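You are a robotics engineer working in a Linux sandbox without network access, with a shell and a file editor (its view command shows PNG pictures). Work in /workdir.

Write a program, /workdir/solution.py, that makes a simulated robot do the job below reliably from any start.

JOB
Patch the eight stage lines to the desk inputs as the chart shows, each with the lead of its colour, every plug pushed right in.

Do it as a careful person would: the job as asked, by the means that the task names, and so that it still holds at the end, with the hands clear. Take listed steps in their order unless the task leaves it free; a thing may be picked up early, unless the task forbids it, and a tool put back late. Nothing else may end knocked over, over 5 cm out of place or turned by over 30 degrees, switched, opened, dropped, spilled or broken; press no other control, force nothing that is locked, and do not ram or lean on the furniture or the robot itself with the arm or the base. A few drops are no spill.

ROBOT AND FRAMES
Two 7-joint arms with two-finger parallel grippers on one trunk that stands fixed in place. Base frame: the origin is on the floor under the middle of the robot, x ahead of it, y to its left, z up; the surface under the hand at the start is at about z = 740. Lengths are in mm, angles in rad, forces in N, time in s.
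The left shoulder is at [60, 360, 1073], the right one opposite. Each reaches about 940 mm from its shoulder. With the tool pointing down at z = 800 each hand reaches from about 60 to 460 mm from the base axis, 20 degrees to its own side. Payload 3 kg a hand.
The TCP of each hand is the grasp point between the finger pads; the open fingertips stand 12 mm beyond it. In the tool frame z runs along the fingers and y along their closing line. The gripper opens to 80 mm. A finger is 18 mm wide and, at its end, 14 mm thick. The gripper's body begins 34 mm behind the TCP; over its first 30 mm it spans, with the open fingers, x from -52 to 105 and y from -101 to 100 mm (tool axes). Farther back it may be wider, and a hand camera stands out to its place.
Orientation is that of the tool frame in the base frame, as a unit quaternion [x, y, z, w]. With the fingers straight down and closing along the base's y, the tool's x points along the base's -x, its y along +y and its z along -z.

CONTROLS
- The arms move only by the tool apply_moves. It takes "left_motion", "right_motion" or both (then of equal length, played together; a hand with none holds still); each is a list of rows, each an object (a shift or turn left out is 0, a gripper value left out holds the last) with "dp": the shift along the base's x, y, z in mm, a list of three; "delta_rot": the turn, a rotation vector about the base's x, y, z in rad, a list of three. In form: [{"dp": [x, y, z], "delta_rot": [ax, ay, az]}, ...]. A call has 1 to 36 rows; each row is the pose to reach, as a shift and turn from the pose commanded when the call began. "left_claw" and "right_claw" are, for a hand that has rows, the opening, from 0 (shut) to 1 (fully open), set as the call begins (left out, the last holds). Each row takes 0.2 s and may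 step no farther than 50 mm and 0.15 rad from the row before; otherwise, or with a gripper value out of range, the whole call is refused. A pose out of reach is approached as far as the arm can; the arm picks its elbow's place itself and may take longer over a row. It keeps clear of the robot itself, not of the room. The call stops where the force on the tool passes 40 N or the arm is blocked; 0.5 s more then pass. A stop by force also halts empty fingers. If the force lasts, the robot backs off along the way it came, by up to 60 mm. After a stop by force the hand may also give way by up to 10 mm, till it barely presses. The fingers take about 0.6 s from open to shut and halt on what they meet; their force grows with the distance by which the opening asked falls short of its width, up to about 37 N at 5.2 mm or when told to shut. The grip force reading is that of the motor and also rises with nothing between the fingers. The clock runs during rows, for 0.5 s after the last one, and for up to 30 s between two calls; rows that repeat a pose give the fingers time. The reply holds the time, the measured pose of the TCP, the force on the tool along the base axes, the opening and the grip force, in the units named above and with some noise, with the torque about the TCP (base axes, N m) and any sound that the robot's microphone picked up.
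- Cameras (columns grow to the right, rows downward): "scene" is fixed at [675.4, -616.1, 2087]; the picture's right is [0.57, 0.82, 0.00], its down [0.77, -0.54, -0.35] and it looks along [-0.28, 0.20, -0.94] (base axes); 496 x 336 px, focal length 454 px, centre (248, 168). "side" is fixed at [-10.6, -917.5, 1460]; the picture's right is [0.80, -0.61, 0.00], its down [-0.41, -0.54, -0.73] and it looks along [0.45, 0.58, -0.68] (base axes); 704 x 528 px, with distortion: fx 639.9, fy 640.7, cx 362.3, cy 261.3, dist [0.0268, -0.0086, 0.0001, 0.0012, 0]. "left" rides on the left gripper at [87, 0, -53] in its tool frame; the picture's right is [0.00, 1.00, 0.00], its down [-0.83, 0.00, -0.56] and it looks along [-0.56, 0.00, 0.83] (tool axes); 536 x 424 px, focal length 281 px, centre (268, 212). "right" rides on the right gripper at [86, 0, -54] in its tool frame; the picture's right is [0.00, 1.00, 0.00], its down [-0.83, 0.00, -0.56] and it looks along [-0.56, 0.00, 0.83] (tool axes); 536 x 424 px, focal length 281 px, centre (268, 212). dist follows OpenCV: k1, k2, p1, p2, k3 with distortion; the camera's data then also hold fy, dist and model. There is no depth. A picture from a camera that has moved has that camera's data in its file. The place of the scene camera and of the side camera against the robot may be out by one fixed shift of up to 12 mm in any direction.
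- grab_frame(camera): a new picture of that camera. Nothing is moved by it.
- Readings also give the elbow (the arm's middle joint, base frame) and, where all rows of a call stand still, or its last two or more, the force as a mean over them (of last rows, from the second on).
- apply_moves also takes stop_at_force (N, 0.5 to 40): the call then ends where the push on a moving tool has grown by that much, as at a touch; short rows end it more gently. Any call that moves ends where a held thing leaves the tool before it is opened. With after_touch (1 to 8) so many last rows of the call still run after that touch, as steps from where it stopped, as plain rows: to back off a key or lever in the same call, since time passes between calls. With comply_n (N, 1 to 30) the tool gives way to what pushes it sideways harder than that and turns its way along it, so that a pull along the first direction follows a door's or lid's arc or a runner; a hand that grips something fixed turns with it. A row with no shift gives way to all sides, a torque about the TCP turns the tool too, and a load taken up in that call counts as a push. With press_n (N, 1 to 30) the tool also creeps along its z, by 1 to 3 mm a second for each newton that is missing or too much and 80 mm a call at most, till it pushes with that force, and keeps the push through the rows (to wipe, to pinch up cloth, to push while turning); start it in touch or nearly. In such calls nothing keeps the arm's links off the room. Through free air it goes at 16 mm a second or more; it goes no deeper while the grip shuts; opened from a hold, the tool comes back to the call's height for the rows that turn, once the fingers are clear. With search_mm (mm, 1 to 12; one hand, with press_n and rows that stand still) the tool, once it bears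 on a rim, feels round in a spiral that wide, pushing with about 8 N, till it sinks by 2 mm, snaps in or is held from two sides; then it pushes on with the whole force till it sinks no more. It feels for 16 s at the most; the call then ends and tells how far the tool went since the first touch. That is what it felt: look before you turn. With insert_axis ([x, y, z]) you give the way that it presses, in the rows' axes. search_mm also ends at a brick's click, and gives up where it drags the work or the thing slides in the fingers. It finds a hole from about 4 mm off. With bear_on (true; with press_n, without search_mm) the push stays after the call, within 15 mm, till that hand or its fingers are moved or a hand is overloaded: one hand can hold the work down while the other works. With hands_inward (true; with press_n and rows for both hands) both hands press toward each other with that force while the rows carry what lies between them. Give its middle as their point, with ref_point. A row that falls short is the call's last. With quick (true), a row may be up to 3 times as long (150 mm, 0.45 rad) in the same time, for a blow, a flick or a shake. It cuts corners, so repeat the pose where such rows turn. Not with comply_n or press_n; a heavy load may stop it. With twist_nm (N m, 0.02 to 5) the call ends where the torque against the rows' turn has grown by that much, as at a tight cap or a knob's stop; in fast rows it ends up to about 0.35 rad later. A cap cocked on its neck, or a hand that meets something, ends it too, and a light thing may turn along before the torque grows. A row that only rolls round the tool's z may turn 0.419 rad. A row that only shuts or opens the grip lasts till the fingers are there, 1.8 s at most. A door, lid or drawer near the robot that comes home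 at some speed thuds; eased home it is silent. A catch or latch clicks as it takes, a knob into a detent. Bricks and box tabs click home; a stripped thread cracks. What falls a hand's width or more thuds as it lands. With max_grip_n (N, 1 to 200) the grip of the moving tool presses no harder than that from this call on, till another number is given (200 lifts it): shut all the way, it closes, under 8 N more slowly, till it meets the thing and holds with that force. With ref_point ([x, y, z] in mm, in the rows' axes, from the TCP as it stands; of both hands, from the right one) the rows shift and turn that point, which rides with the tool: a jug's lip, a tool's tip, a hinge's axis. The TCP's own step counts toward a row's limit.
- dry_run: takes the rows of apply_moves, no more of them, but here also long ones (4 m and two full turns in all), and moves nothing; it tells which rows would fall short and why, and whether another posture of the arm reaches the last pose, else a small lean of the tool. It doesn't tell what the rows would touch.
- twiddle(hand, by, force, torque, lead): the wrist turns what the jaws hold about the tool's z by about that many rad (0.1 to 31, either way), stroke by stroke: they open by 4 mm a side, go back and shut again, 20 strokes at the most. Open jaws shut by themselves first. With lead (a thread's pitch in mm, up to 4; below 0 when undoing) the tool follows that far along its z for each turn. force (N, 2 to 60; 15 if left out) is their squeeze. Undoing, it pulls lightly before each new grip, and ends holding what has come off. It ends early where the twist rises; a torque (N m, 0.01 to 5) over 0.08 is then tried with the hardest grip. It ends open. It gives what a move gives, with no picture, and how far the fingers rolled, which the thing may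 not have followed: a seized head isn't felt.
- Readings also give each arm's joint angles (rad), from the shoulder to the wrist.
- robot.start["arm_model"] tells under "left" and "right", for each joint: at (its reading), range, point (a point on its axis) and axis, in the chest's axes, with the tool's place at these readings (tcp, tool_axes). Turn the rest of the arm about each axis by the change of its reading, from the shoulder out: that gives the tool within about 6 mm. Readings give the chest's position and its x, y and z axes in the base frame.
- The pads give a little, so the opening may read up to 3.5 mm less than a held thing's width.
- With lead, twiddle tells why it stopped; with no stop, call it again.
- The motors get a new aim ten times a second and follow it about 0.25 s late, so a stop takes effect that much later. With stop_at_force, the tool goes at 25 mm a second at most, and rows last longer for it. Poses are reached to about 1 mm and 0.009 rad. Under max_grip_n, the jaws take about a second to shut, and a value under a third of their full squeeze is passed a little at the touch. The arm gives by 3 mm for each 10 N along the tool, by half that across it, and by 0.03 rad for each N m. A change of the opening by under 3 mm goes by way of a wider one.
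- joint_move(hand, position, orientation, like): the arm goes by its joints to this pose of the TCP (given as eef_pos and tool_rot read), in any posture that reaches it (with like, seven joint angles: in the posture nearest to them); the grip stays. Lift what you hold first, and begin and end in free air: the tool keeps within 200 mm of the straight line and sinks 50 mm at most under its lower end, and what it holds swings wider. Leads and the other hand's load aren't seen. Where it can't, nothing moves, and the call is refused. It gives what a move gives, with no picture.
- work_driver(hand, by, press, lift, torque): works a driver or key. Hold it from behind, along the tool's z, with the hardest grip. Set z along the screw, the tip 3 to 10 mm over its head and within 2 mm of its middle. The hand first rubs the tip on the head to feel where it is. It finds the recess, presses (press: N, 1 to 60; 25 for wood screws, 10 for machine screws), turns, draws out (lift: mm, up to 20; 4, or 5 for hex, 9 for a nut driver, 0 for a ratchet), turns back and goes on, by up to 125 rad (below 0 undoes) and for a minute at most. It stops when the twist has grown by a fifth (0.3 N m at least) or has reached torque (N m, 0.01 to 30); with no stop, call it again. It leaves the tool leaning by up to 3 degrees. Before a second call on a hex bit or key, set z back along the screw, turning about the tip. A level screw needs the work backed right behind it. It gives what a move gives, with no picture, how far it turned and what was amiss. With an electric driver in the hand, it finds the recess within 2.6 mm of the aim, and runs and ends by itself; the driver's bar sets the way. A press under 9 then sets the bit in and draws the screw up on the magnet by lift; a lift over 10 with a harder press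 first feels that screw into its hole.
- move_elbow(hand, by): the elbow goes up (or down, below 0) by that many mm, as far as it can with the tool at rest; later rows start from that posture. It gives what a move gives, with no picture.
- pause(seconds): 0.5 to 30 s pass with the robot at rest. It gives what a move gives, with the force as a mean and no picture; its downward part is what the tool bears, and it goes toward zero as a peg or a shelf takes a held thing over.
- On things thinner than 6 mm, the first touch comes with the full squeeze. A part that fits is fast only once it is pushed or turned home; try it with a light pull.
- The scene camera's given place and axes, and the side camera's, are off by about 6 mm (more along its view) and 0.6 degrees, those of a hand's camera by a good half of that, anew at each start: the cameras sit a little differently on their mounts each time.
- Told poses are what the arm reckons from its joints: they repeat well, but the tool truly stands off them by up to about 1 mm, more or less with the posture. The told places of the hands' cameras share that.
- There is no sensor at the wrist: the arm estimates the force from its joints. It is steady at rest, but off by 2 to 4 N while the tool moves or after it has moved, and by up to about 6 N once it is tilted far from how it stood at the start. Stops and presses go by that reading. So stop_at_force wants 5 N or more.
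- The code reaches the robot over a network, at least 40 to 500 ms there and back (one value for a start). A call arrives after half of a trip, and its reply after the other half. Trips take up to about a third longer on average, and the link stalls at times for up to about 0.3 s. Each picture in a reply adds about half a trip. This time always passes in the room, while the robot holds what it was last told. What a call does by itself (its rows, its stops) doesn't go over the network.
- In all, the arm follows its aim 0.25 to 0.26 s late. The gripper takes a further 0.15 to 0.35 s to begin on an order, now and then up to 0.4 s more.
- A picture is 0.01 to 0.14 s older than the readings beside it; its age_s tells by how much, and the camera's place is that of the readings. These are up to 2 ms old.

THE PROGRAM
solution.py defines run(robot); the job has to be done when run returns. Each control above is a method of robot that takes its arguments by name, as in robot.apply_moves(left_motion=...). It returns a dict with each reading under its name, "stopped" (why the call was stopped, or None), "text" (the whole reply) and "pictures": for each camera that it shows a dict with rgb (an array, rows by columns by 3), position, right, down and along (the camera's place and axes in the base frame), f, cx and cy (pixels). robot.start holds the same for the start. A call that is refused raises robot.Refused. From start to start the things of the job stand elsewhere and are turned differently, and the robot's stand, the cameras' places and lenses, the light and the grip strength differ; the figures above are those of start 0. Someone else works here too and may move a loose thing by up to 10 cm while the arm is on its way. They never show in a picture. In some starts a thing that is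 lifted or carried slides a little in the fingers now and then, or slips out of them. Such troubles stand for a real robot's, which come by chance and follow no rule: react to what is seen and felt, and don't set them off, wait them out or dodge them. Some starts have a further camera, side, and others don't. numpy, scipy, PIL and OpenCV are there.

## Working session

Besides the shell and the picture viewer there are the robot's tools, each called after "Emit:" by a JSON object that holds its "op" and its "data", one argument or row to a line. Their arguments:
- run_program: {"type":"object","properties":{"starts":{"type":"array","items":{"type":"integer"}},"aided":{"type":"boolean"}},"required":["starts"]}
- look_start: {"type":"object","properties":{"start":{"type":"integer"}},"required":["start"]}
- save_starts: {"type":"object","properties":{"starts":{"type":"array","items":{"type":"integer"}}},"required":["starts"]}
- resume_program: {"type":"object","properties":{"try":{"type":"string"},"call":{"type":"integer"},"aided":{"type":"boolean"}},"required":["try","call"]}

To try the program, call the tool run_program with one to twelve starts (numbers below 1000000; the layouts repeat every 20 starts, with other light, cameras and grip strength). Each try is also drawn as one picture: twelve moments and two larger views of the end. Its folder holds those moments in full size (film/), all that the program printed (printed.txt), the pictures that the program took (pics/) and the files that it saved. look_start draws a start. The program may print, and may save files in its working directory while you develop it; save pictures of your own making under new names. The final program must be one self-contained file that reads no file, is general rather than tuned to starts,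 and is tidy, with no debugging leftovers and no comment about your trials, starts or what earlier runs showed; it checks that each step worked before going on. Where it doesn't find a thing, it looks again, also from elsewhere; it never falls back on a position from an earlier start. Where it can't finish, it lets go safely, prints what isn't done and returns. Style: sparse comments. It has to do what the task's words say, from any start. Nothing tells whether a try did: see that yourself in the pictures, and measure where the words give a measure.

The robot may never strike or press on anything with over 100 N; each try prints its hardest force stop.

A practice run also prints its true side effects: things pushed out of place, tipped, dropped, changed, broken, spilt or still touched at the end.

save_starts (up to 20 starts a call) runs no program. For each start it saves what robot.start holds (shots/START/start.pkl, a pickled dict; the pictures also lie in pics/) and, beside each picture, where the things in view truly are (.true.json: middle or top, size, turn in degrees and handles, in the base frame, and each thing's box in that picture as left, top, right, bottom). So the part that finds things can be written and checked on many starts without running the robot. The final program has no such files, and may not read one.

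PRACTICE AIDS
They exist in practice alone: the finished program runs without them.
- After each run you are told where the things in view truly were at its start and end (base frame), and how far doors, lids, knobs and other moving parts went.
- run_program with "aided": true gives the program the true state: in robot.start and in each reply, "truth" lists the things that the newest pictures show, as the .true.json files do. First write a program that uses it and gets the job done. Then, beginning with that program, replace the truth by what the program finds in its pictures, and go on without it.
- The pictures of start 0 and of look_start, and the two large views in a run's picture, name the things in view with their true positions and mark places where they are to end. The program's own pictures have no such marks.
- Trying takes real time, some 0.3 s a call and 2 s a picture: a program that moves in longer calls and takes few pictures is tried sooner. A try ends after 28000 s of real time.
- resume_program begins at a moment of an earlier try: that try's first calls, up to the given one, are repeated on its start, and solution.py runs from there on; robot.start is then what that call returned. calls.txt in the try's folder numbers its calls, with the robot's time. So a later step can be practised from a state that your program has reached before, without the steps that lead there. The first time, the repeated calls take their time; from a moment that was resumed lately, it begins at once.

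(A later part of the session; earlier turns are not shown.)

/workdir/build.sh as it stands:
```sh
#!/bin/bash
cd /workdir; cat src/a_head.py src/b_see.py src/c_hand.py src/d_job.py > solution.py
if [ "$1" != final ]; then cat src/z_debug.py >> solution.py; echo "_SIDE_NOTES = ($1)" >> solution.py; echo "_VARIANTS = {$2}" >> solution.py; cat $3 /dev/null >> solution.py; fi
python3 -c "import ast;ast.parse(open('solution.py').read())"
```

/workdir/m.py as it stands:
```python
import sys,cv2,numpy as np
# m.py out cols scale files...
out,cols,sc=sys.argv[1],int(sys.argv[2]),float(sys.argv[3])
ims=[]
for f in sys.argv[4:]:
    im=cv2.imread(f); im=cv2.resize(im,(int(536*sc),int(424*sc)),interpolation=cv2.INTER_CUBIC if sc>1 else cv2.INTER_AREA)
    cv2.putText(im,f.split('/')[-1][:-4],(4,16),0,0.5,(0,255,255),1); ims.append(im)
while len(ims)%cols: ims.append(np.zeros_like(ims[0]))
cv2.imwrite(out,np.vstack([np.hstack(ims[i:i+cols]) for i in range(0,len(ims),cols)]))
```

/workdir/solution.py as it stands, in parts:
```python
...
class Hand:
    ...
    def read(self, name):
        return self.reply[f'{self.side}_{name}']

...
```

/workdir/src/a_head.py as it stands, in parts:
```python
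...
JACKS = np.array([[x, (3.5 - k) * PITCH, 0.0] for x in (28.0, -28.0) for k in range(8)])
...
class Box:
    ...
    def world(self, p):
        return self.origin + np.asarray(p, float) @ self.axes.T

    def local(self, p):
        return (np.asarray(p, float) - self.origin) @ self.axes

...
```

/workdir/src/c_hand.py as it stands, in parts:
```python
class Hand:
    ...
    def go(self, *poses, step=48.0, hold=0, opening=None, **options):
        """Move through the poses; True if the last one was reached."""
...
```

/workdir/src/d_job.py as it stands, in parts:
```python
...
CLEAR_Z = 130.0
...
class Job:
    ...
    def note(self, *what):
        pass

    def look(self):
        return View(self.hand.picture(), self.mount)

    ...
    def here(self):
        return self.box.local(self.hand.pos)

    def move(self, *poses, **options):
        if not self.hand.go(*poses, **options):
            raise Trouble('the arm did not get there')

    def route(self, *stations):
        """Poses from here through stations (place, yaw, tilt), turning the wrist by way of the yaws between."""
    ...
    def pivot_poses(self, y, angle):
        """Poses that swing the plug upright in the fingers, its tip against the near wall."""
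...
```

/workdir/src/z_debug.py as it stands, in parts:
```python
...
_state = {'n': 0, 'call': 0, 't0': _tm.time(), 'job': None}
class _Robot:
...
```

```bash
cd /workdir && cat > mock.py <<'EOF'
import pickle,glob,os,sys,numpy as np
from scipy.spatial.transform import Rotation as R
lib=[]
for f in sum([glob.glob(f'/workdir/runs/{d}/*.pkl') for d in sys.argv[1:]],[]):
    o=pickle.load(open(f,'rb'))
    if 'right' in o.get('pictures',{}): lib.append(o['pictures']['right'])
class M:
    class Refused(Exception): pass
    def __init__(s):
        s.start=pickle.load(open('/workdir/shots/0/start.pkl','rb')); s.o=dict(s.start)
    def apply_moves(s,**k):
        s.o=dict(s.o); s.o['text']='heard: snap'
        for h in('left','right'):
            if h+'_motion' in k:
                rows=k[h+'_motion']; assert 1<=len(rows)<=36
                last=(np.zeros(3),R.identity())
                for r in rows:
                    c=(np.array(r['dp']),R.from_rotvec(r['delta_rot']))
                    assert np.linalg.norm(c[0]-last[0])<=50 and (c[1]*last[1].inv()).magnitude()<=.15
                    last=c
                s.o[h+'_eef_pos']=(np.array(s.o[h+'_eef_pos'])+last[0]).tolist()
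                s.o[h+'_tool_rot']=(last[1]*R.from_quat(s.o[h+'_tool_rot'])).as_quat().tolist()
                if h+'_claw' in k: s.o[h+'_gripper_width']=k[h+'_claw']*80 or 13.2
        return s.o
    def dry_run(s,**k): return dict(text='every row is in reach')
    def pause(s,**k): return s.o
    def joint_move(s,hand,position,orientation,like=None):
        s.o=dict(s.o); s.o[hand+'_eef_pos']=list(position); s.o[hand+'_tool_rot']=list(orientation); return s.o
    def grab_frame(s,camera):
        if camera!='right': return dict(pictures={camera:s.start['pictures'][camera]})
        rot=R.from_quat(s.o['right_tool_rot']).as_matrix(); c=np.array(s.o['right_eef_pos'])+rot@[86,0,-54]; a=rot@[-.56,0,.83]
        return dict(pictures={'right':min(lib,key=lambda p:np.linalg.norm(p['position']-c)+150*np.linalg.norm(p['along']-a))})
os.makedirs('/workdir/tmp/mock',exist_ok=True); os.chdir('/workdir/tmp/mock'); os.system('rm -f n0* n1* n2*')
g={}; exec(compile(open('/workdir/solution.py').read(),'/workdir/solution.py','exec'),g); g['run'](M())
EOF
./build.sh "'laid','at wall','first in','second in'" "3:dict(LAY_YAW=-45,NEAR_YAW=-45),16:dict(LAY_YAW=-45,NEAR_YAW=0),13:dict(LAY_YAW=0,NEAR_YAW=45)" && python3 mock.py 006_start0 008_start0; grep -v '#' tmp/mock/log.txt | cut -c1-250
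```

```text
yellow the plug does not stand right in the fingers
real 5
survey 1.0 0.15741728755374707 [ 1.6  0.3 -1.6 -0.   0.   0. ] [ 461.8 -313.7  796.6] {'red': [([-154.0, -230.0, -40.0], 0.69), ([-118.0, -235.0, -40.0], 0.68)], 'orange': [([0.0, 235.0, -40.0], 0.63), ([37.0, 235.0, -40.0], 0.63)], 'yellow': [([-156
===== yellow
n001_lead [('yellow', array([-155.9,  234.9,  -41.2]), array([  6., 100.,   6.]), 0.65), ('yellow', array([-117.8,  235.6,  -40.5]), array([ 7., 99., 13.]), 0.65)]
n002_pick [('yellow', array([-117.8,  234.4,  -41.2]), array([  0., 100.,  -2.]), 0.62)]
grip 0.7 [-117.8  240.4  -36. ] [-90.2   0.   26.   90.9] 2
hanging
laid
at wall
n005_held [('yellow', array([-21.9,  16. , 114.2]), array([-64.,  -0.,  76.]), 0.15)] [-38.3  -1.   54.1] 36.926362114523734
n006_TROUBLE [] the plug does not stand right in the fingers
```

Emit:
{"op": "run_program", "data": {
  "starts": [0,3,16,13]
}}

```text
start 0: the program ran to its end; ended at 103 s after 52 calls; force stops 0; side effects: patch yellow lead a is still touched; patch yellow lead is still touched; picture: runs/009_start0/film.png
truly, at the start (base frame, mm): red patch lead middle [325.0, -631.0, 752.0]; red plug middle [306.0, -534.0, 756.0], turned 0.0 degrees; red plug middle [344.0, -534.0, 756.0], turned -180.0 degrees; orange patch lead middle [481.0, 4.0, 752.0]; orange plug middle [462.0, -92.0, 756.0], turned -179.0 degrees; orange plug middle [500.0, -92.0, 756.0], turned -1.0 degrees; green patch lead middle [560.0, -631.0, 752.0]; green plug middle [540.0, -534.0, 756.0], turned -2.0 degrees; green plug middle [578.0, -534.0, 756.0], turned -1.0 degrees; purple patch lead middle [404.0, -631.0, 752.0]; purple plug middle [384.0, -534.0, 756.0], turned -180.0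 degrees; purple plug middle [422.0, -534.0, 756.0], turned 0.0 degrees; blue patch lead middle [559.0, 4.0, 752.0]; blue plug middle [540.0, -92.0, 756.0], turned 0.0 degrees; blue plug middle [578.0, -92.0, 756.0], turned -180.0 degrees; yellow patch lead middle [325.0, 5.0, 752.0]
truly, at the end (base frame, mm): red patch lead middle [325.0, -631.0, 752.0]; red plug middle [306.0, -534.0, 756.0], turned 0.0 degrees; red plug middle [344.0, -534.0, 756.0], turned -180.0 degrees; orange patch lead middle [481.0, 4.0, 752.0]; orange plug middle [462.0, -92.0, 756.0], turned -179.0 degrees; orange plug middle [500.0, -92.0, 756.0], turned -9.0 degrees; green patch lead middle [560.0, -631.0, 752.0]; green plug middle [540.0, -534.0, 756.0], turned 0.0 degrees; green plug middle [578.0, -534.0, 756.0], turned 0.0 degrees; purple patch lead middle [404.0, -631.0, 752.0]; purple plug middle [384.0, -534.0, 756.0], turned 180.0 degrees; purple plug middle [422.0, -534.0, 756.0], turned 0.0 degrees; blue patch lead middle [559.0, 4.0, 752.0]; blue plug middle [540.0, -92.0, 756.0], turned 0.0 degrees; blue plug middle [578.0, -92.0, 756.0], turned -180.0 degrees; yellow patch lead middle [449.0, -345.0, 916.0]
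yellow the plug does not stand right in the fingers
real 201

start 3: the program ran to its end; ended at 175 s after 86 calls; force stops 0; side effects: patch yellow lead is still touched; picture: runs/009_start3/film.png
truly, at the start (base frame, mm): red patch lead middle [323.0, -488.0, 752.0]; red plug middle [304.0, -391.0, 756.0], turned 0.0 degrees; red plug middle [342.0, -391.0, 756.0], turned -180.0 degrees; orange patch lead middle [478.0, 148.0, 752.0]; orange plug middle [460.0, 51.0, 756.0], turned -179.0 degrees; orange plug middle [498.0, 51.0, 756.0], turned -1.0 degrees; green patch lead middle [557.0, -488.0, 752.0]; green plug middle [538.0, -391.0, 756.0], turned -2.0 degrees; green plug middle [576.0, -391.0, 756.0], turned -1.0 degrees; purple patch lead middle [402.0, -488.0, 752.0]; purple plug middle [382.0, -391.0, 756.0], turned -180.0 degrees; purple plug middle [420.0, -391.0, 756.0], turned 0.0 degrees; blue patch lead middle [557.0, 147.0, 752.0]; blue plug middle [538.0, 51.0, 756.0], turned 0.0 degrees; blue plug middle [576.0, 51.0, 756.0], turned -180.0 degrees; yellow patch lead middle [322.0, 148.0, 752.0]
truly, at the end (base frame, mm): red patch lead middle [323.0, -488.0, 752.0]; red plug middle [304.0, -391.0, 756.0], turned 0.0 degrees; red plug middle [342.0, -391.0, 756.0], turned 180.0 degrees; orange patch lead middle [478.0, 148.0, 752.0]; orange plug middle [460.0, 51.0, 756.0], turned -180.0 degrees; orange plug middle [498.0, 51.0, 756.0], turned 0.0 degrees; green patch lead middle [557.0, -488.0, 752.0]; green plug middle [538.0, -391.0, 756.0], turned -1.0 degrees; green plug middle [576.0, -391.0, 756.0], turned -180.0 degrees; purple patch lead middle [402.0, -488.0, 752.0]; purple plug middle [382.0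, -391.0, 756.0], turned -180.0 degrees; purple plug middle [420.0, -391.0, 756.0], turned 0.0 degrees; blue patch lead middle [557.0, 147.0, 752.0]; blue plug middle [538.0, 51.0, 756.0], turned -2.0 degrees; blue plug middle [576.0, 51.0, 756.0], turned 0.0 degrees; yellow patch lead middle [441.0, -206.0, 850.0]
white the arm did not get there
real 440

start 16: the program ran to its end; ended at 83 s after 45 calls; force stops 0; side effects: none; picture: runs/009_start16/film.png
truly, at the start (base frame, mm): red patch lead middle [373.0, -685.0, 752.0]; red plug middle [355.0, -588.0, 756.0], turned 0.0 degrees; red plug middle [393.0, -588.0, 756.0], turned -180.0 degrees; orange patch lead middle [530.0, -50.0, 752.0]; orange plug middle [512.0, -146.0, 756.0], turned -179.0 degrees; orange plug middle [550.0, -146.0, 756.0], turned -1.0 degrees; green patch lead middle [608.0, -685.0, 752.0]; green plug middle [589.0, -588.0, 756.0], turned -2.0 degrees; green plug middle [627.0, -588.0, 756.0], turned -1.0 degrees; purple patch lead middle [452.0, -685.0, 752.0]; purple plug middle [433.0, -588.0, 756.0], turned 180.0 degrees; purple plug middle [471.0, -588.0, 756.0], turned 0.0 degrees; blue patch lead middle [609.0, -50.0, 752.0]; blue plug middle [590.0, -146.0, 756.0], turned 0.0 degrees; blue plug middle [628.0, -146.0, 756.0], turned 180.0 degrees; yellow patch lead middle [374.0, -49.0, 752.0]
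truly, at the end (base frame, mm): red patch lead middle [373.0, -685.0, 752.0]; red plug middle [355.0, -588.0, 756.0], turned -1.0 degrees; red plug middle [393.0, -588.0, 756.0], turned -180.0 degrees; orange patch lead middle [530.0, -50.0, 752.0]; orange plug middle [512.0, -146.0, 756.0], turned -178.0 degrees; orange plug middle [550.0, -146.0, 756.0], turned -1.0 degrees; green patch lead middle [608.0, -685.0, 752.0]; green plug middle [589.0, -588.0, 756.0], turned -178.0 degrees; green plug middle [627.0, -588.0, 756.0], turned -8.0 degrees; purple patch lead middle [452.0, -685.0, 752.0]; purple plug middle [433.0, -588.0, 756.0], turned 180.0 degrees; purple plug middle [471.0, -588.0, 756.0], turned 0.0 degrees; blue patch lead middle [609.0, -50.0, 752.0]; blue plug middle [590.0, -146.0, 756.0], turned 0.0 degrees; blue plug middle [628.0, -146.0, 756.0], turned 180.0 degrees; yellow patch lead middle [426.0, -297.0, 808.0]
yellow the arm did not get there
real 136

start 13: the program ran to its end; ended at 87 s after 37 calls; force stops 0; side effects: patch yellow lead b is still touched; picture: runs/009_start13/film.png
truly, at the start (base frame, mm): red patch lead middle [424.0, -590.0, 752.0]; red plug middle [406.0, -493.0, 756.0], turned 0.0 degrees; red plug middle [444.0, -493.0, 756.0], turned -180.0 degrees; orange patch lead middle [580.0, 46.0, 752.0]; orange plug middle [562.0, -51.0, 756.0], turned -179.0 degrees; orange plug middle [600.0, -51.0, 756.0], turned -1.0 degrees; green patch lead middle [659.0, -590.0, 752.0]; green plug middle [640.0, -493.0, 756.0], turned -2.0 degrees; green plug middle [678.0, -493.0, 756.0], turned -1.0 degrees; purple patch lead middle [503.0, -590.0, 752.0]; purple plug middle [484.0, -493.0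, 756.0], turned -180.0 degrees; purple plug middle [522.0, -493.0, 756.0], turned 0.0 degrees; blue patch lead middle [659.0, 45.0, 752.0]; blue plug middle [640.0, -51.0, 756.0], turned 0.0 degrees; blue plug middle [678.0, -51.0, 756.0], turned -180.0 degrees; yellow patch lead middle [424.0, 46.0, 752.0]
truly, at the end (base frame, mm): red patch lead middle [424.0, -590.0, 752.0]; red plug middle [406.0, -493.0, 756.0], turned 0.0 degrees; red plug middle [444.0, -493.0, 756.0], turned -180.0 degrees; orange patch lead middle [580.0, 46.0, 752.0]; orange plug middle [562.0, -51.0, 756.0], turned -179.0 degrees; orange plug middle [600.0, -51.0, 756.0], turned -1.0 degrees; green patch lead middle [659.0, -590.0, 752.0]; green plug middle [640.0, -493.0, 756.0], turned -3.0 degrees; green plug middle [678.0, -493.0, 756.0], turned -2.0 degrees; purple patch lead middle [503.0, -590.0, 752.0]; purple plug middle [484.0, -493.0, 756.0], turned -180.0 degrees; purple plug middle [522.0, -493.0, 756.0], turned 0.0 degrees; blue patch lead middle [659.0, 45.0, 752.0]; blue plug middle [640.0, -51.0, 756.0], turned 0.0 degrees; blue plug middle [678.0, -51.0, 756.0], turned -180.0 degrees; yellow patch lead middle [490.0, -210.0, 823.0]
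yellow the plug did not snap in
real 164
```

```bash
cd /workdir && cat > lg.sh <<'EOF'
#!/bin/bash
# lg.sh run start from [to]
sed -n "${3:-11},${4:-\$}p" /workdir/runs/$1_start$2/log.txt | sed 's/real=[0-9]* //; s/apply_moves //; s/array//g; s/np.float64//g; s/  */ /g; s/ (the readings are from after the stop); the commanded pose is now the measured one//' | cut -c1-${W:-260}
EOF
chmod +x lg.sh; for s in 0 3 16 13; do echo == $s; ./lg.sh 009 $s 11; done; cd runs; python3 ../m.py ../tmp/o.png 4 0.75 009_start0/n0{03,04,05,07,08,09,10,11,12}*.jpg 009_start13/n00{5,6,7}*.jpg
```

```text
== 0
===== yellow
 #18 t=34.6 rows=12 p=[-89.7 234.3 169. ] F=[-1.0, -0.7, 0.6] w=80.1 q=[0.2, -0.0, 0.4, 2.4, 0.3, 1.2, 0.5]
n001_lead [('yellow', ([-155.9, 235.4, -40.3]), ([ 0., 99., 14.]), 0.64), ('yellow', ([-118.4, 234.8, -41.9]), ([ -1., 100., 2.]), 0.61)]
 #20 t=40.2 rows=16 p=[-118.6 240.8 64.3] F=[-1.0, -0.6, 0.9] w=40.0 q=[-0.8, -0.2, 1.7, 2.7, 0.4, 0.4, 2.1]
n002_pick [('yellow', ([-117.9, 234.6, -41.2]), ([ -0., 100., -1.]), 0.59)]
grip 0.7 [-118. 240.6 -36. ] [-89.8 0. 26. 90.3] 2
 #22 t=43.0 rows=2 p=[-118.5 240.3 -13.7] F=[-2.1, 0.4, -0.2] w=26.0 q=[-1.4, -0.4, 2.4, 2.6, 1.0, 0.4, 1.6]
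 #23 t=44.6 rows=1 p=[-118. 240.6 -36.2] F=[0.6, 1.4, -1.1] w=26.2 q=[-1.5, -0.5, 2.5, 2.6, 1.1, 0.3, 1.6]
 #24 t=46.7 rows=1 p=[-118. 240.3 -36.1] F=[-0.8, 0.5, -1.6] w=13.3 q=[-1.5, -0.5, 2.5, 2.6, 1.1, 0.3, 1.6]
 #25 t=52.0 rows=22 p=[-125.5 346.5 319.8] F=[0.2, 0.8, 0.3] w=13.3 q=[0.1, -0.3, 0.8, 2.2, 0.3, 1.2, 0.7]
hanging
 #26 t=55.4 rows=13 p=[-125.3 56.9 70.1] F=[-0.4, 1.4, -0.1] w=13.3 q=[-0.1, -0.3, 0.5, 3.0, 0.3, 0.6, 0.2]
laid
 #28 t=57.7 rows=5 p=[-128.3 56.8 23.8] F=[-1.7, 0.4, 1.8] w=13.3 q=[-0.2, 0.2, 0.4, 2.6, 0.1, 1.0, 0.2]
at wall
 #30 t=60.6 rows=9 p=[-79.6 56.7 46.3] F=[-2.9, 0.7, -0.3] w=13.3 q=[-0.1, -0.1, 0.5, 3.0, 0.1, 0.2, 0.3]
 #31 t=62.4 rows=5 p=[-27.5 16.6 130.2] F=[-1.2, 0.8, -2.1] w=12.8 q=[-0.1, -0.3, 0.3, 2.8, 0.1, 0.6, 0.1]
n005_held [('yellow', ([-26. , 15.5, 119.7]), ([ 5., 0., 100.]), 0.62)] [ 1. -1. 60.4] -2.8219804856949895
 #33 t=64.6 rows=4 p=[-30.1 17.8 68.5] F=[-1.0, 0.6, 0.8] w=12.8 q=[-0.2, -0.1, 0.3, 2.8, 0.1, 0.3, 0.1]
n006_over [] [-0.1 -0.2 8.1]
 #35 t=66.6 rows=1 p=[-30.4 18. 57.6] F=[1.0, -0.1, 1.6] w=12.8 q=[-0.2, -0.0, 0.3, 2.8, 0.0, 0.3, 0.2] stopped in row 1 (right hand): the force on the tool changed by as much as was asked; the commanded pose now lies on the row's line, as far along as the too
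 #36 t=71.3 rows=3 p=[-27.6 17.6 28.4] F=[0.4, 1.2, 0.6] w=12.8 q=[-0.2, 0.1, 0.3, 2.8, -0.1, 0.2, 0.3] the right tool went since the first touch: [1.4, -0.5, -28.2] heard: snap stopped in row 3 (right hand): it sank and bears again, or is held from two sides;
pushed 2.8 True [ 2.4 -0.4 -32. ] [0.4, 1.2, 0.6]
 #37 t=73.3 rows=4 p=[-27.6 17.6 28.4] F=[-0.2, 0.1, 0.7] w=19.7 q=[-0.2, 0.1, 0.3, 2.8, -0.1, 0.2, 0.3]
 #38 t=74.7 rows=3 p=[-27.5 18.3 127.7] F=[0.1, 0.4, -1.1] w=19.7 q=[-0.1, -0.3, 0.3, 2.8, 0.2, 0.5, 0.1]
first in
 #40 t=76.9 rows=5 p=[-90. 166.5 169.7] F=[-0.5, 0.9, 2.2] w=80.1 q=[0.0, -0.2, 0.5, 2.5, 0.3, 1.2, 0.3]
n008_partner [('yellow', ([-115.7, 144.4, -26.8]), ([ 56., -69., 47.]), 0.65)]
 #42 t=82.6 rows=21 p=[-111.6 140.1 78.4] F=[-0.8, -0.4, -0.1] w=40.0 q=[0.4, -0.2, 0.2, 2.9, 0.1, 0.4, -1.7]
n009_pick [('yellow', ([-116.1, 144.8, -25. ]), ([ 57., -70., 43.]), 0.6)]
grip 0.0 [-112.7 140.5 -19.4] [129.2 0. 40. 64.7] 0
 #44 t=84.7 rows=2 p=[-112.7 140.8 2.5] F=[-1.2, -0.5, 0.2] w=40.0 q=[0.4, 0.1, 0.1, 2.9, -0.1, 0.1, -1.6]
 #45 t=86.4 rows=1 p=[-112.3 139.6 -20. ] F=[0.0, -1.2, -0.1] w=40.0 q=[0.5, 0.2, 0.1, 2.9, -0.2, 0.1, -1.5]
 #46 t=89.8 rows=1 p=[-112.4 139.6 -20. ] F=[0.1, -0.9, -0.6] w=13.4 q=[0.5, 0.2, 0.1, 2.9, -0.2, 0.1, -1.5]
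 #47 t=94.7 rows=21 p=[-121.9 56.9 33.1] F=[-0.6, 0.7, 1.2] w=13.4 q=[-0.1, 0.0, 0.4, 2.7, 0.2, 0.8, 0.2]
at wall
 #49 t=98.0 rows=10 p=[-78.8 57.1 45.7] F=[-3.8, -0.7, -0.1] w=13.3 q=[-0.1, -0.1, 0.4, 3.0, 0.0, 0.2, 0.3]
 #50 t=101.7 rows=15 p=[ 28.7 -51.5 129.5] F=[-0.2, 0.3, -1.2] w=12.8 q=[0.1, -0.1, -0.1, 2.6, -0.0, 0.6, -1.6]
n011_held [('yellow', ([ 28.6, -43.2, 115.3]), ([-0., 56., 83.]), 0.58)] [19.6 0.2 55.7] -32.03949542620958
n012_TROUBLE [] the plug does not stand right in the fingers
== 3
===== yellow
 #18 t=30.8 rows=12 p=[-90.4 235.5 170.4] F=[-2.7, 0.5, -0.7] w=80.0 q=[-0.2, 0.4, 1.1, 2.0, -0.0, 1.2, 0.9]
n001_lead [('yellow', ([-156.4, 235.2, -41.4]), ([ 1., 100., 6.]), 0.66), ('yellow', ([-118.9, 235.5, -40.7]), ([ -1., 100., 8.]), 0.65)]
 #20 t=36.1 rows=16 p=[-118.7 241.3 63.9] F=[-1.1, -1.0, 0.6] w=40.0 q=[2.2, 0.7, -1.2, 2.3, 0.9, 0.8, 1.9]
n002_pick [('yellow', ([-118.5, 234.8, -41.1]), ([ 1., 100., 0.]), 0.61)]
grip 0.7 [-118.5 240.8 -36. ] [-90.3 0. 26. 89.8] 2
 #22 t=38.8 rows=2 p=[-118.9 240.4 -13.7] F=[-1.7, -0.1, 1.1] w=26.0 q=[2.0, 0.8, -0.9, 2.2, 1.1, 0.7, 1.8]
 #23 t=40.4 rows=1 p=[-118.8 241.1 -35.7] F=[-1.8, 0.7, -0.5] w=26.0 q=[2.0, 0.8, -0.9, 2.2, 1.1, 0.7, 1.8]
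 #24 t=42.0 rows=1 p=[-118.9 241. -35.9] F=[-0.6, -0.4, -0.4] w=13.1 q=[2.0, 0.8, -0.9, 2.2, 1.1, 0.7, 1.8]
 #25 t=45.9 rows=16 p=[-125. 347.2 321. ] F=[-1.5, 0.1, -0.4] w=13.1 q=[2.3, 0.9, -1.7, 1.7, 0.9, 1.6, 1.3]
hanging
 #26 t=49.2 rows=13 p=[-125.5 56.6 69.9] F=[-2.0, -0.4, 0.1] w=13.1 q=[2.5, 0.9, -1.6, 2.7, 1.3, 1.0, 0.7]
laid
 #28 t=51.9 rows=9 p=[-128.8 57.3 24.3] F=[-3.4, 1.0, 0.1] w=13.1 q=[1.7, 0.7, -1.1, 2.3, 0.9, 1.4, -0.1]
at wall
 #30 t=54.8 rows=10 p=[-79.1 56.5 46.3] F=[-2.3, -0.2, -0.4] w=13.2 q=[2.3, 0.7, -1.4, 2.6, 1.2, 0.7, -0.2]
 #31 t=57.4 rows=9 p=[-28.2 17. 129.9] F=[-0.7, -1.0, -0.6] w=13.0 q=[2.2, 0.9, -1.7, 2.5, 1.0, 1.0, 0.6]
n005_held [('yellow', ([-23.6, 12.9, 116.3]), ([ 6., -7., 100.]), 0.61)] [-1.5 0.3 63.4] -5.387687543879299
 #33 t=59.2 rows=4 p=[-33.6 21.4 71.3] F=[-1.6, -0.3, 0.2] w=13.0 q=[2.2, 0.9, -1.5, 2.6, 1.2, 0.9, 0.6]
n006_over [] [-0.2 -0.6 8.3]
 #35 t=61.0 rows=1 p=[-33.7 21.8 58.7] F=[-2.0, 0.0, 0.2] w=13.0 q=[2.1, 0.9, -1.4, 2.6, 1.2, 0.9, 0.6] stopped in row 1 (right hand): the force on the tool changed by as much as was asked; the commanded pose now lies on the row's line, as far along as the too
 #36 t=76.0 rows=3 p=[-28.6 17.6 27.4] F=[-2.2, 0.5, 2.0] w=13.0 q=[2.0, 0.9, -1.3, 2.5, 1.3, 0.8, 0.5] the right tool went since the first touch: [5.1, -4.2, -31.2] heard: snap stopped in row 3 (right hand): it sank and bears again, or is held from two sides;
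pushed 4.3 True [ 4.8 -4.4 -35.6] [-2.2, 0.5, 2.0]
 #37 t=77.9 rows=4 p=[-28.6 17.6 27.5] F=[-1.6, -0.2, 1.7] w=20.0 q=[2.0, 0.9, -1.3, 2.5, 1.3, 0.8, 0.5]
 #38 t=79.2 rows=3 p=[-28.9 17.6 127.5] F=[-0.2, -0.4, -0.4] w=20.0 q=[2.3, 0.9, -1.7, 2.6, 1.0, 1.0, 0.6]
first in
 #40 t=81.9 rows=9 p=[-89.5 167.3 170.5] F=[-1.5, 0.2, -1.4] w=80.0 q=[2.1, 0.5, -1.4, 2.2, 0.8, 1.4, 0.2]
n008_partner [('yellow', ([-157.1, 70.9, -26.5]), ([83., 37., 43.]), 0.7)]
 #42 t=89.4 rows=31 p=[-152. 73.1 79.1] F=[-1.3, -0.6, -0.7] w=40.0 q=[2.7, 0.5, -1.7, 2.8, 0.9, 0.7, -3.4]
n009_pick [('yellow', ([-157.6, 67.6, -36.1]), ([86., 35., 37.]), 0.65)]
grip 0.0 [-152.4 69.7 -30.9] [202.4 0. 40. 68. ] 0
 #44 t=91.5 rows=2 p=[-152.4 70.4 -8.9] F=[-0.6, -0.2, 1.2] w=40.0 q=[2.0, 0.5, -1.0, 2.7, 1.2, 0.4, -3.6]
 #45 t=93.0 rows=1 p=[-152. 69.5 -31. ] F=[-1.5, -0.3, 0.0] w=40.0 q=[1.9, 0.5, -0.8, 2.7, 1.3, 0.4, -3.6]
 #46 t=95.7 rows=1 p=[-152.1 69.5 -30.9] F=[-1.0, -0.5, -1.4] w=13.3 q=[1.9, 0.5, -0.8, 2.7, 1.3, 0.4, -3.6]
 #47 t=102.5 rows=30 p=[-122.9 56.7 31.1] F=[-3.2, 1.0, 0.9] w=13.4 q=[2.0, 1.0, -1.4, 2.4, 1.2, 1.5, -0.2]
at wall
 #49 t=106.0 rows=10 p=[-79. 56.8 46. ] F=[-3.4, -0.8, 0.0] w=13.3 q=[2.3, 1.2, -1.4, 2.6, 1.5, 1.1, -0.2]
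 #50 t=109.7 rows=15 p=[ 28.2 -50.4 129.3] F=[-1.4, 0.6, 0.3] w=13.2 q=[1.9, 0.8, -1.6, 2.5, 1.0, 1.0, -1.9]
n011_held [('yellow', ([ 27.7, -47.3, 118.4]), ([ 0., 2., 100.]), 0.61)] [-2. 0.5 60.9] -1.2765539849282925
 #52 t=111.5 rows=4 p=[ 28.9 -54.2 68.5] F=[-1.3, 0.6, -0.1] w=13.2 q=[1.8, 0.7, -1.4, 2.5, 1.1, 0.9, -2.0]
n012_over [] [0.4 0.1 7.6]
 #54 t=113.4 rows=1 p=[ 29.1 -54.2 56.7] F=[-0.8, -0.4, -0.4] w=13.2 q=[1.7, 0.7, -1.3, 2.5, 1.1, 0.8, -2.0] stopped in row 1 (right hand): the force on the tool changed by as much as was asked; the commanded pose now lies on the row's line, as far along as th
 #55 t=121.2 rows=3 p=[ 28.6 -48. 26.1] F=[-2.1, 0.4, 2.9] w=13.2 q=[1.7, 0.8, -1.2, 2.5, 1.2, 0.8, -2.0] the right tool went since the first touch: [-0.6, 6.3, -30.3] heard: snap stopped in row 3 (right hand): it sank and bears again, or is held from two side
pushed 4.2 True [ 0.1 6.3 -34.8] [-2.1, 0.4, 2.9]
 #56 t=123.1 rows=4 p=[ 28.6 -47.9 26.2] F=[-1.5, -0.2, 1.7] w=20.2 q=[1.7, 0.8, -1.2, 2.5, 1.2, 0.8, -2.0]
 #57 t=124.4 rows=3 p=[ 28.1 -48.3 125.7] F=[-0.4, -0.1, -0.5] w=20.2 q=[2.0, 0.7, -1.6, 2.5, 0.9, 0.9, -1.9]
second in
===== white
 #59 t=128.1 rows=13 p=[-18.9 234.1 169.8] F=[-1.8, 1.0, 0.0] w=80.0 q=[1.8, 1.0, -1.4, 1.7, 1.1, 1.8, 0.2]
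n014_lead [('white', ([-78.1, 234.7, -40.5]), ([ 1., 100., 8.]), 0.64), ('white', ([-40.1, 235.4, -40.5]), ([-2., 99., 12.]), 0.64)]
 #61 t=132.5 rows=16 p=[-39.5 240.4 63.5] F=[-1.2, -0.2, 0.2] w=40.0 q=[2.1, 1.4, -1.5, 2.1, 1.4, 1.4, 1.6]
n015_pick [('white', ([-40.2, 235. , -41. ]), ([ -0., 100., 1.]), 0.61)]
grip 0.7 [-40.2 241. -36. ] [-89.8 0. 26. 89.5] 2
 #63 t=134.6 rows=2 p=[-40.2 241.1 -14. ] F=[-1.4, 0.0, -0.3] w=26.0 q=[2.1, 1.4, -1.3, 2.0, 1.6, 1.3, 1.6]
 #64 t=136.1 rows=1 p=[-40.3 240.6 -35.7] F=[-2.1, 0.8, 0.8] w=26.0 q=[2.1, 1.4, -1.3, 2.0, 1.6, 1.3, 1.6]
 #65 t=138.0 rows=1 p=[-40.2 240.5 -35.8] F=[-0.8, -0.5, 1.5] w=13.1 q=[2.1, 1.4, -1.3, 2.0, 1.6, 1.3, 1.6]
 #66 t=142.1 rows=17 p=[-124.5 210.9 319.2] F=[-2.1, -0.1, 0.4] w=13.1 q=[2.5, 1.1, -2.0, 2.1, 0.9, 1.6, 1.0]
hanging
 #67 t=145.3 rows=13 p=[-124.9 -79.5 69.9] F=[-0.7, 1.0, 0.8] w=13.1 q=[2.3, 1.1, -1.7, 2.8, 1.2, 1.2, 0.3]
laid
 #69 t=148.1 rows=9 p=[-129. -80. 24.1] F=[-1.7, 0.9, 0.1] w=13.1 q=[1.7, 0.8, -1.3, 2.5, 0.9, 1.4, -0.4]
at wall
 #71 t=151.0 rows=10 p=[-79. -79. 45.7] F=[-3.4, -0.7, 0.5] w=13.3 q=[2.2, 0.8, -1.5, 2.8, 1.4, 0.8, -0.6]
 #72 t=153.4 rows=9 p=[ -27.7 -119.4 129.4] F=[-1.8, 0.1, -0.4] w=13.0 q=[2.1, 0.9, -1.8, 2.7, 1.1, 1.1, 0.2]
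n018_held [('white', ([ -27.4, -119.1, 120.4]), ([ 4., -3., 100.]), 0.55)] [ 2.4 0.5 58.9] -2.73185536443975
 #74 t=155.5 rows=5 p=[ -28.5 -119.4 66.2] F=[-0.8, -0.1, 0.1] w=13.0 q=[2.0, 0.9, -1.5, 2.7, 1.3, 0.9, 0.2]
n019_over [] [ 0.1 -0.3 7.2]
 #76 t=157.2 rows=1 p=[ -28.2 -119.9 47.8] F=[1.6, -1.3, 1.7] w=13.0 q=[1.9, 0.9, -1.5, 2.7, 1.3, 0.9, 0.1]
 #77 t=159.5 rows=8 p=[ -28.1 -119.6 28.6] F=[-2.7, -0.1, 21.4] w=13.0 q=[1.8, 0.9, -1.4, 2.7, 1.4, 0.8, 0.1] heard: snap
pushed 11.2 True [ 0.5 -0.5 -30.4] [-2.7, -0.1, 21.4]
 #78 t=160.9 rows=4 p=[ -28.4 -119. 28.3] F=[-0.6, 0.4, 0.6] w=20.0 q=[1.8, 0.9, -1.4, 2.7, 1.4, 0.9, 0.1]
 #79 t=162.2 rows=3 p=[ -28.5 -120.3 127.7] F=[-0.8, -0.4, -0.8] w=20.0 q=[2.1, 1.0, -1.8, 2.7, 1.1, 1.1, 0.2]
first in
 #81 t=165.0 rows=9 p=[-90.1 30.3 169.4] F=[-0.3, 0.7, -0.2] w=79.6 q=[2.2, 0.7, -1.8, 2.4, 0.8, 1.5, -0.1]
n021_partner [('white', ([-157.2, -68.9, -26.1]), ([79., 45., 41.]), 0.64)]
 #83 t=172.4 rows=31 p=[-152.1 -66.6 79.3] F=[-1.3, 0.6, 0.2] w=39.6 q=[2.8, 0.5, -2.1, 2.9, 0.6, 0.8, -3.6]
n022_pick [('white', ([-157.7, -71.3, -33.2]), ([82., 45., 36.]), 0.58)]
grip 1.3 [-152.8 -68.7 -28. ] [208.5 0. 40. 69.1] 0
 #85 t=174.8 rows=2 p=[-152.4 -68.4 9.5] F=[0.1, -0.4, 0.2] w=39.6 q=[2.3, 0.1, -1.6, 3.0, 0.6, 0.2, -3.6] right hand out of reach, approached as far as the arm can: row 2 (row 2: joint 4 at its end (1 is at the shoulder); short by 16.0 mm and 0.035 rad)
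n023_TROUBLE [] the arm did not get there
== 16
===== yellow
 #18 t=32.9 rows=12 p=[-89.8 233.7 169.7] F=[-0.1, 0.8, 1.3] w=80.0 q=[-0.0, 0.0, 0.5, 2.3, 0.2, 1.2, 0.4]
n001_lead [('yellow', ([-118. , 234.7, -40.4]), ([ -2., 100., 4.]), 0.66), ('yellow', ([-156.2, 234.5, -40.8]), ([ 0., 100., 3.]), 0.65)]
 #20 t=38.9 rows=16 p=[-118.2 240.1 64.3] F=[0.4, 0.3, 0.3] w=40.0 q=[-1.2, -0.1, 1.8, 2.7, 0.2, 0.4, 2.0]
n002_pick [('yellow', ([-118.1, 234.4, -41.6]), ([ -0., 100., -2.]), 0.63)]
grip 0.7 [-118.1 240.4 -36. ] [-89.9 0. 26. 90.9] 2
 #22 t=41.4 rows=2 p=[-118.4 240.1 -14. ] F=[-0.4, -0.1, 0.1] w=25.9 q=[-1.6, -0.4, 2.4, 2.6, 0.9, 0.3, 1.5]
 #23 t=43.0 rows=1 p=[-118.7 240.4 -36.1] F=[-0.5, -0.3, -0.8] w=25.9 q=[-1.7, -0.5, 2.5, 2.6, 1.0, 0.3, 1.4]
 #24 t=44.9 rows=1 p=[-118.6 240.2 -36. ] F=[-0.6, -0.7, -0.5] w=13.1 q=[-1.7, -0.5, 2.5, 2.6, 1.0, 0.3, 1.4]
 #25 t=49.3 rows=16 p=[-124.9 347. 319.9] F=[-0.8, 0.0, 0.5] w=13.1 q=[-0.2, -0.4, 0.9, 2.2, 0.3, 1.2, 1.3]
hanging
 #26 t=52.6 rows=13 p=[-125.1 56.7 70. ] F=[-0.5, 0.3, -0.6] w=13.1 q=[-0.3, -0.2, 0.6, 2.9, 0.3, 0.4, 0.7]
laid
 #28 t=55.5 rows=9 p=[-128.3 56.5 25.2] F=[0.3, 0.4, 2.0] w=13.1 q=[-0.3, 0.3, 0.4, 2.5, -0.0, 1.1, 0.2]
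at wall
 #30 t=58.5 rows=10 p=[-79.6 56.8 46.6] F=[-1.4, 0.0, 1.0] w=13.4 q=[-0.3, 0.0, 0.5, 2.9, -0.0, 0.2, 0.2]
 #31 t=60.4 rows=5 p=[-28.3 16.3 130.5] F=[-1.0, -0.1, -0.3] w=13.1 q=[-0.3, -0.1, 0.4, 2.6, 0.1, 0.6, -0.0]
n005_held [('yellow', ([-28.1, 15.7, 121.3]), ([ 8., 0., 100.]), 0.64)] [ 4.1 -0.6 59.1] -4.773485525306278
 #33 t=62.5 rows=5 p=[-29.3 17.5 67. ] F=[-1.0, 0.2, 0.0] w=13.1 q=[-0.4, 0.0, 0.4, 2.7, -0.0, 0.3, 0.0]
n006_over [] [-0.5 -0. 7.8]
 #35 t=64.3 rows=1 p=[-28.6 18.3 47.5] F=[-1.1, 0.5, 1.8] w=13.1 q=[-0.3, 0.1, 0.3, 2.7, -0.1, 0.3, 0.1]
 #36 t=66.6 rows=8 p=[-27.5 18.1 27.8] F=[-0.7, 1.3, 13.7] w=13.1 q=[-0.3, 0.2, 0.3, 2.7, -0.2, 0.2, 0.2] heard: snap
pushed 11.7 True [ 1.3 0.6 -31.4] [-0.7, 1.3, 13.7]
 #37 t=68.1 rows=4 p=[-29. 17.8 27.8] F=[-0.3, 0.4, 0.2] w=19.8 q=[-0.3, 0.2, 0.3, 2.7, -0.2, 0.2, 0.2]
 #38 t=69.5 rows=3 p=[-29.3 17.6 127.4] F=[-1.0, -0.5, -0.7] w=19.8 q=[-0.3, -0.2, 0.4, 2.7, 0.1, 0.5, -0.1]
first in
 #40 t=71.7 rows=5 p=[-90.4 167.1 170.4] F=[-0.2, 0.0, 1.0] w=80.0 q=[-0.2, -0.1, 0.5, 2.4, 0.2, 1.2, 0.2]
n008_partner [('yellow', ([-195.3, 74.2, -26.2]), ([90., 17., 40.]), 0.69)]
 #42 t=78.5 rows=28 p=[-189.8 74.8 79.1] F=[-0.2, 0.3, 0.1] w=40.0 q=[0.4, -0.3, -0.2, 3.0, -0.1, 0.7, -3.0]
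n009_pick [('yellow', ([-199.8, 67.5, -45.9]), ([97., 15., 19.]), 0.63)]
grip 2.8 [-194. 68.4 -36. ] [188.7 0. 40. 79.2] 0
 #44 t=82.2 rows=2 p=[-192.4 70.7 18.4] F=[-0.7, -0.7, 0.4] w=40.0 q=[1.3, -0.2, -1.3, 3.0, -0.7, 0.3, -2.6] right hand out of reach, approached as far as the arm can: row 2 (row 2: the arm would meet the robot's body; short by 32.0 mm and 0.087 rad)
n010_TROUBLE [] the arm did not get there
== 13
===== yellow
 #18 t=35.9 rows=12 p=[-90.2 234.9 169.7] F=[-0.5, -2.5, 0.9] w=80.0 q=[-0.2, 0.3, 0.8, 2.0, 0.0, 1.3, 0.6]
n001_lead [('yellow', ([-156. , 234.3, -40.4]), ([ -0., 100., 5.]), 0.68), ('yellow', ([-117.5, 234.4, -40.4]), ([ -3., 100., 5.]), 0.67)]
 #20 t=43.1 rows=16 p=[-118.2 240.3 64.2] F=[1.2, -1.0, 1.4] w=40.0 q=[2.0, 0.8, -1.2, 2.3, 1.0, 0.9, 1.6]
n002_pick [('yellow', ([-117.2, 234.1, -40.1]), ([ -0., 100., 1.]), 0.62)]
grip 0.9 [-117.2 240.1 -36. ] [-89.8 0. 21. 89.7] 2
 #22 t=46.1 rows=2 p=[-117.3 239.9 -14.3] F=[-0.2, -0.3, 0.0] w=21.1 q=[1.8, 0.9, -1.0, 2.3, 1.2, 0.8, 1.5]
 #23 t=48.0 rows=1 p=[-117.2 240. -36.1] F=[1.1, -0.7, 0.3] w=21.1 q=[1.8, 0.9, -1.0, 2.2, 1.2, 0.8, 1.5]
 #24 t=49.7 rows=1 p=[-117.2 240. -35.8] F=[1.2, -1.2, -0.1] w=13.1 q=[1.8, 0.9, -1.0, 2.2, 1.2, 0.8, 1.5]
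 #25 t=54.9 rows=22 p=[-124.5 346.4 320.2] F=[0.6, 0.4, -0.5] w=13.1 q=[2.2, 0.3, -1.5, 1.9, 0.3, 1.3, 0.6]
hanging
 #26 t=58.5 rows=13 p=[-124.9 56.6 69.5] F=[1.3, 0.0, -0.3] w=13.1 q=[2.2, 0.0, -1.8, 2.7, 0.1, 0.4, 0.3]
laid
 #28 t=61.0 rows=6 p=[-128.9 57.7 24.5] F=[-0.5, 0.5, 2.8] w=13.1 q=[2.5, -0.6, -2.2, 2.2, -0.3, 1.2, 0.6]
at wall
 #30 t=64.2 rows=9 p=[-79.5 56.6 45.9] F=[-0.4, 1.2, -0.4] w=13.1 q=[2.5, -0.3, -2.3, 2.6, -0.7, 0.4, 0.8]
 #31 t=67.2 rows=9 p=[-27.8 17. 129.8] F=[0.3, 0.9, -2.0] w=12.8 q=[2.2, -0.1, -1.9, 2.4, -0.2, 0.7, -0.5]
n005_held [('yellow', ([-27.3, 19.3, 117.2]), ([ 1., 1., 100.]), 0.65)] [-1.3 1.3 62.6] -0.8230393227830001
 #33 t=69.4 rows=4 p=[-29.1 15.5 70. ] F=[0.1, -1.9, 0.5] w=12.8 q=[2.3, -0.3, -2.2, 2.4, -0.5, 0.6, -0.2]
n006_over [] [-0.5 0.9 7.5]
 #35 t=71.5 rows=1 p=[-28.7 14.5 60.8] F=[-0.7, -0.7, 2.6] w=12.8 q=[2.4, -0.3, -2.2, 2.4, -0.5, 0.5, -0.2] stopped in row 1 (right hand): the force on the tool changed by as much as was asked; the commanded pose now lies on the row's line, as far along as the
 #36 t=86.7 rows=3 p=[-29.2 12.3 44.7] F=[1.6, 1.5, 1.1] w=12.8 q=[2.4, -0.4, -2.2, 2.4, -0.6, 0.5, -0.1] the right tool went since the first touch: [-0.9, -2.1, -15.8] stopped in row 3 (right hand): it sank and bears again, or is held from two sides; the comm
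pushed 1.7 False [ -0.6 -2.3 -17.8] [1.6, 1.5, 1.1]
n007_TROUBLE [] the plug did not snap in
```

View /workdir/tmp/o.png

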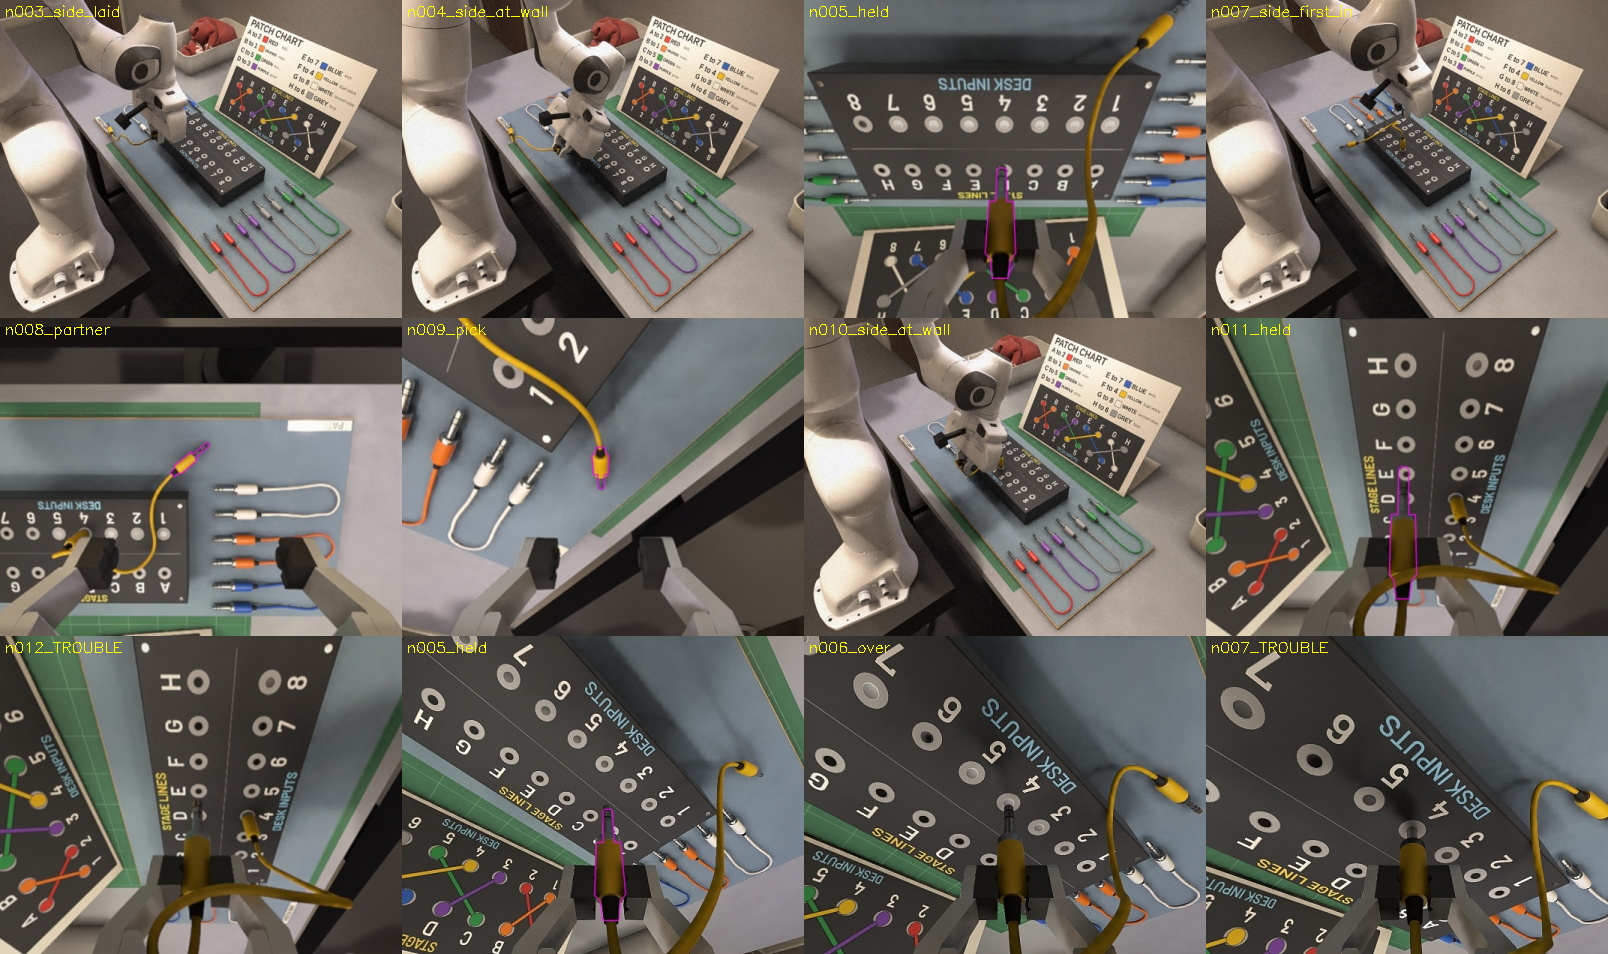

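```bash
cd /workdir && cat >> src/z_debug.py <<'EOF'


def _restore(robot, path, yaw):
    job = Job(_Robot(robot))
    o = _pk.load(open('/workdir/runs/' + path, 'rb'))
    job.mount, job.box, job.seated, job.yaw = o['mount'], Box(*o['box']), o['seated'], yaw
    job.chart = {'red': (0, 9), 'orange': (1, 8), 'yellow': (5, 11), 'green': (2, 12), 'blue': (4, 14), 'purple': (3, 10), 'white': (6, 15), 'grey': (7, 13)}
    _state['job'] = job
    return job
EOF
cat > tmp/x1.py <<'EOF'
def run(robot):
    job=_restore(robot,'009_start0/n009_pick.pkl',129.2)
    def shot(n): job.note(n,job.look(),[])
    shot('gripped')
    y,angle=57,64.7
    poses = job.pivot_poses(y, angle)
    x0, y0, z0 = job.here()
    before = job.box.local(poses[0][0]) + [-8, 0, 40]
    way=job.route(([x0, y0 + (y - y0) * 0.25, 55], job.yaw), (before, 0, angle * 0.4))
    job.move(*way[:3]); shot('w1')
    job.move(*way[3:5]); shot('w2')
    job.move(*way[5:],poses[0]); shot('wall')
    job.move(*poses[1:5],step=12); shot('half')
    job.move(*poses[5:],step=12,hold=1); shot('pivoted')
    job.hand.go(opening=0,max_grip_n=200); shot('full')
    off = job.here() - [6, 0, 0]
    job.move((job.box.world(off), job.hand.rot), *job.route((np.r_[off[:2], CLEAR_Z], 0))); shot('up')
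    job.move(*job.route((JACKS[5]+[0,0,CLEAR_Z],90))); shot('hover')
EOF
./build.sh "" "" tmp/x1.py
```

```text
(no output)
```

Emit:
{"op": "resume_program", "data": {
  "try": "009_start0",
  "call": 46
}}

```text
start 0: the program ran to its end; ended at 111 s after 17 calls; force stops 0; side effects: patch yellow lead a is still touched; patch yellow lead is still touched; picture: runs/010_start0/film.png
truly, at the start (base frame, mm): red patch lead middle [325.0, -631.0, 752.0]; red plug middle [306.0, -534.0, 756.0], turned 0.0 degrees; red plug middle [344.0, -534.0, 756.0], turned -180.0 degrees; orange patch lead middle [481.0, 4.0, 752.0]; orange plug middle [462.0, -92.0, 756.0], turned -179.0 degrees; orange plug middle [500.0, -92.0, 756.0], turned -1.0 degrees; green patch lead middle [560.0, -631.0, 752.0]; green plug middle [540.0, -534.0, 756.0], turned -2.0 degrees; green plug middle [578.0, -534.0, 756.0], turned -1.0 degrees; purple patch lead middle [404.0, -631.0, 752.0]; purple plug middle [384.0, -534.0, 756.0], turned -180.0 degrees; purple plug middle [422.0, -534.0, 756.0], turned 0.0 degrees; blue patch lead middle [559.0, 4.0, 752.0]; blue plug middle [540.0, -92.0, 756.0], turned 0.0 degrees; blue plug middle [578.0, -92.0, 756.0], turned -180.0 degrees; yellow patch lead middle [325.0, 5.0, 752.0]
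truly, at the end (base frame, mm): red patch lead middle [325.0, -631.0, 752.0]; red plug middle [306.0, -534.0, 756.0], turned 0.0 degrees; red plug middle [344.0, -534.0, 756.0], turned -180.0 degrees; orange patch lead middle [481.0, 4.0, 752.0]; orange plug middle [462.0, -92.0, 756.0], turned -180.0 degrees; orange plug middle [500.0, -92.0, 756.0], turned -1.0 degrees; green patch lead middle [560.0, -631.0, 752.0]; green plug middle [540.0, -534.0, 756.0], turned -2.0 degrees; green plug middle [578.0, -534.0, 756.0], turned -1.0 degrees; purple patch lead middle [404.0, -631.0, 752.0]; purple plug middle [384.0, -534.0, 756.0], turned -180.0 degrees; purple plug middle [422.0, -534.0, 756.0], turned 0.0 degrees; blue patch lead middle [559.0, 4.0, 752.0]; blue plug middle [540.0, -92.0, 756.0], turned 0.0 degrees; blue plug middle [578.0, -92.0, 756.0], turned -180.0 degrees; yellow patch lead middle [448.0, -344.0, 917.0]
```

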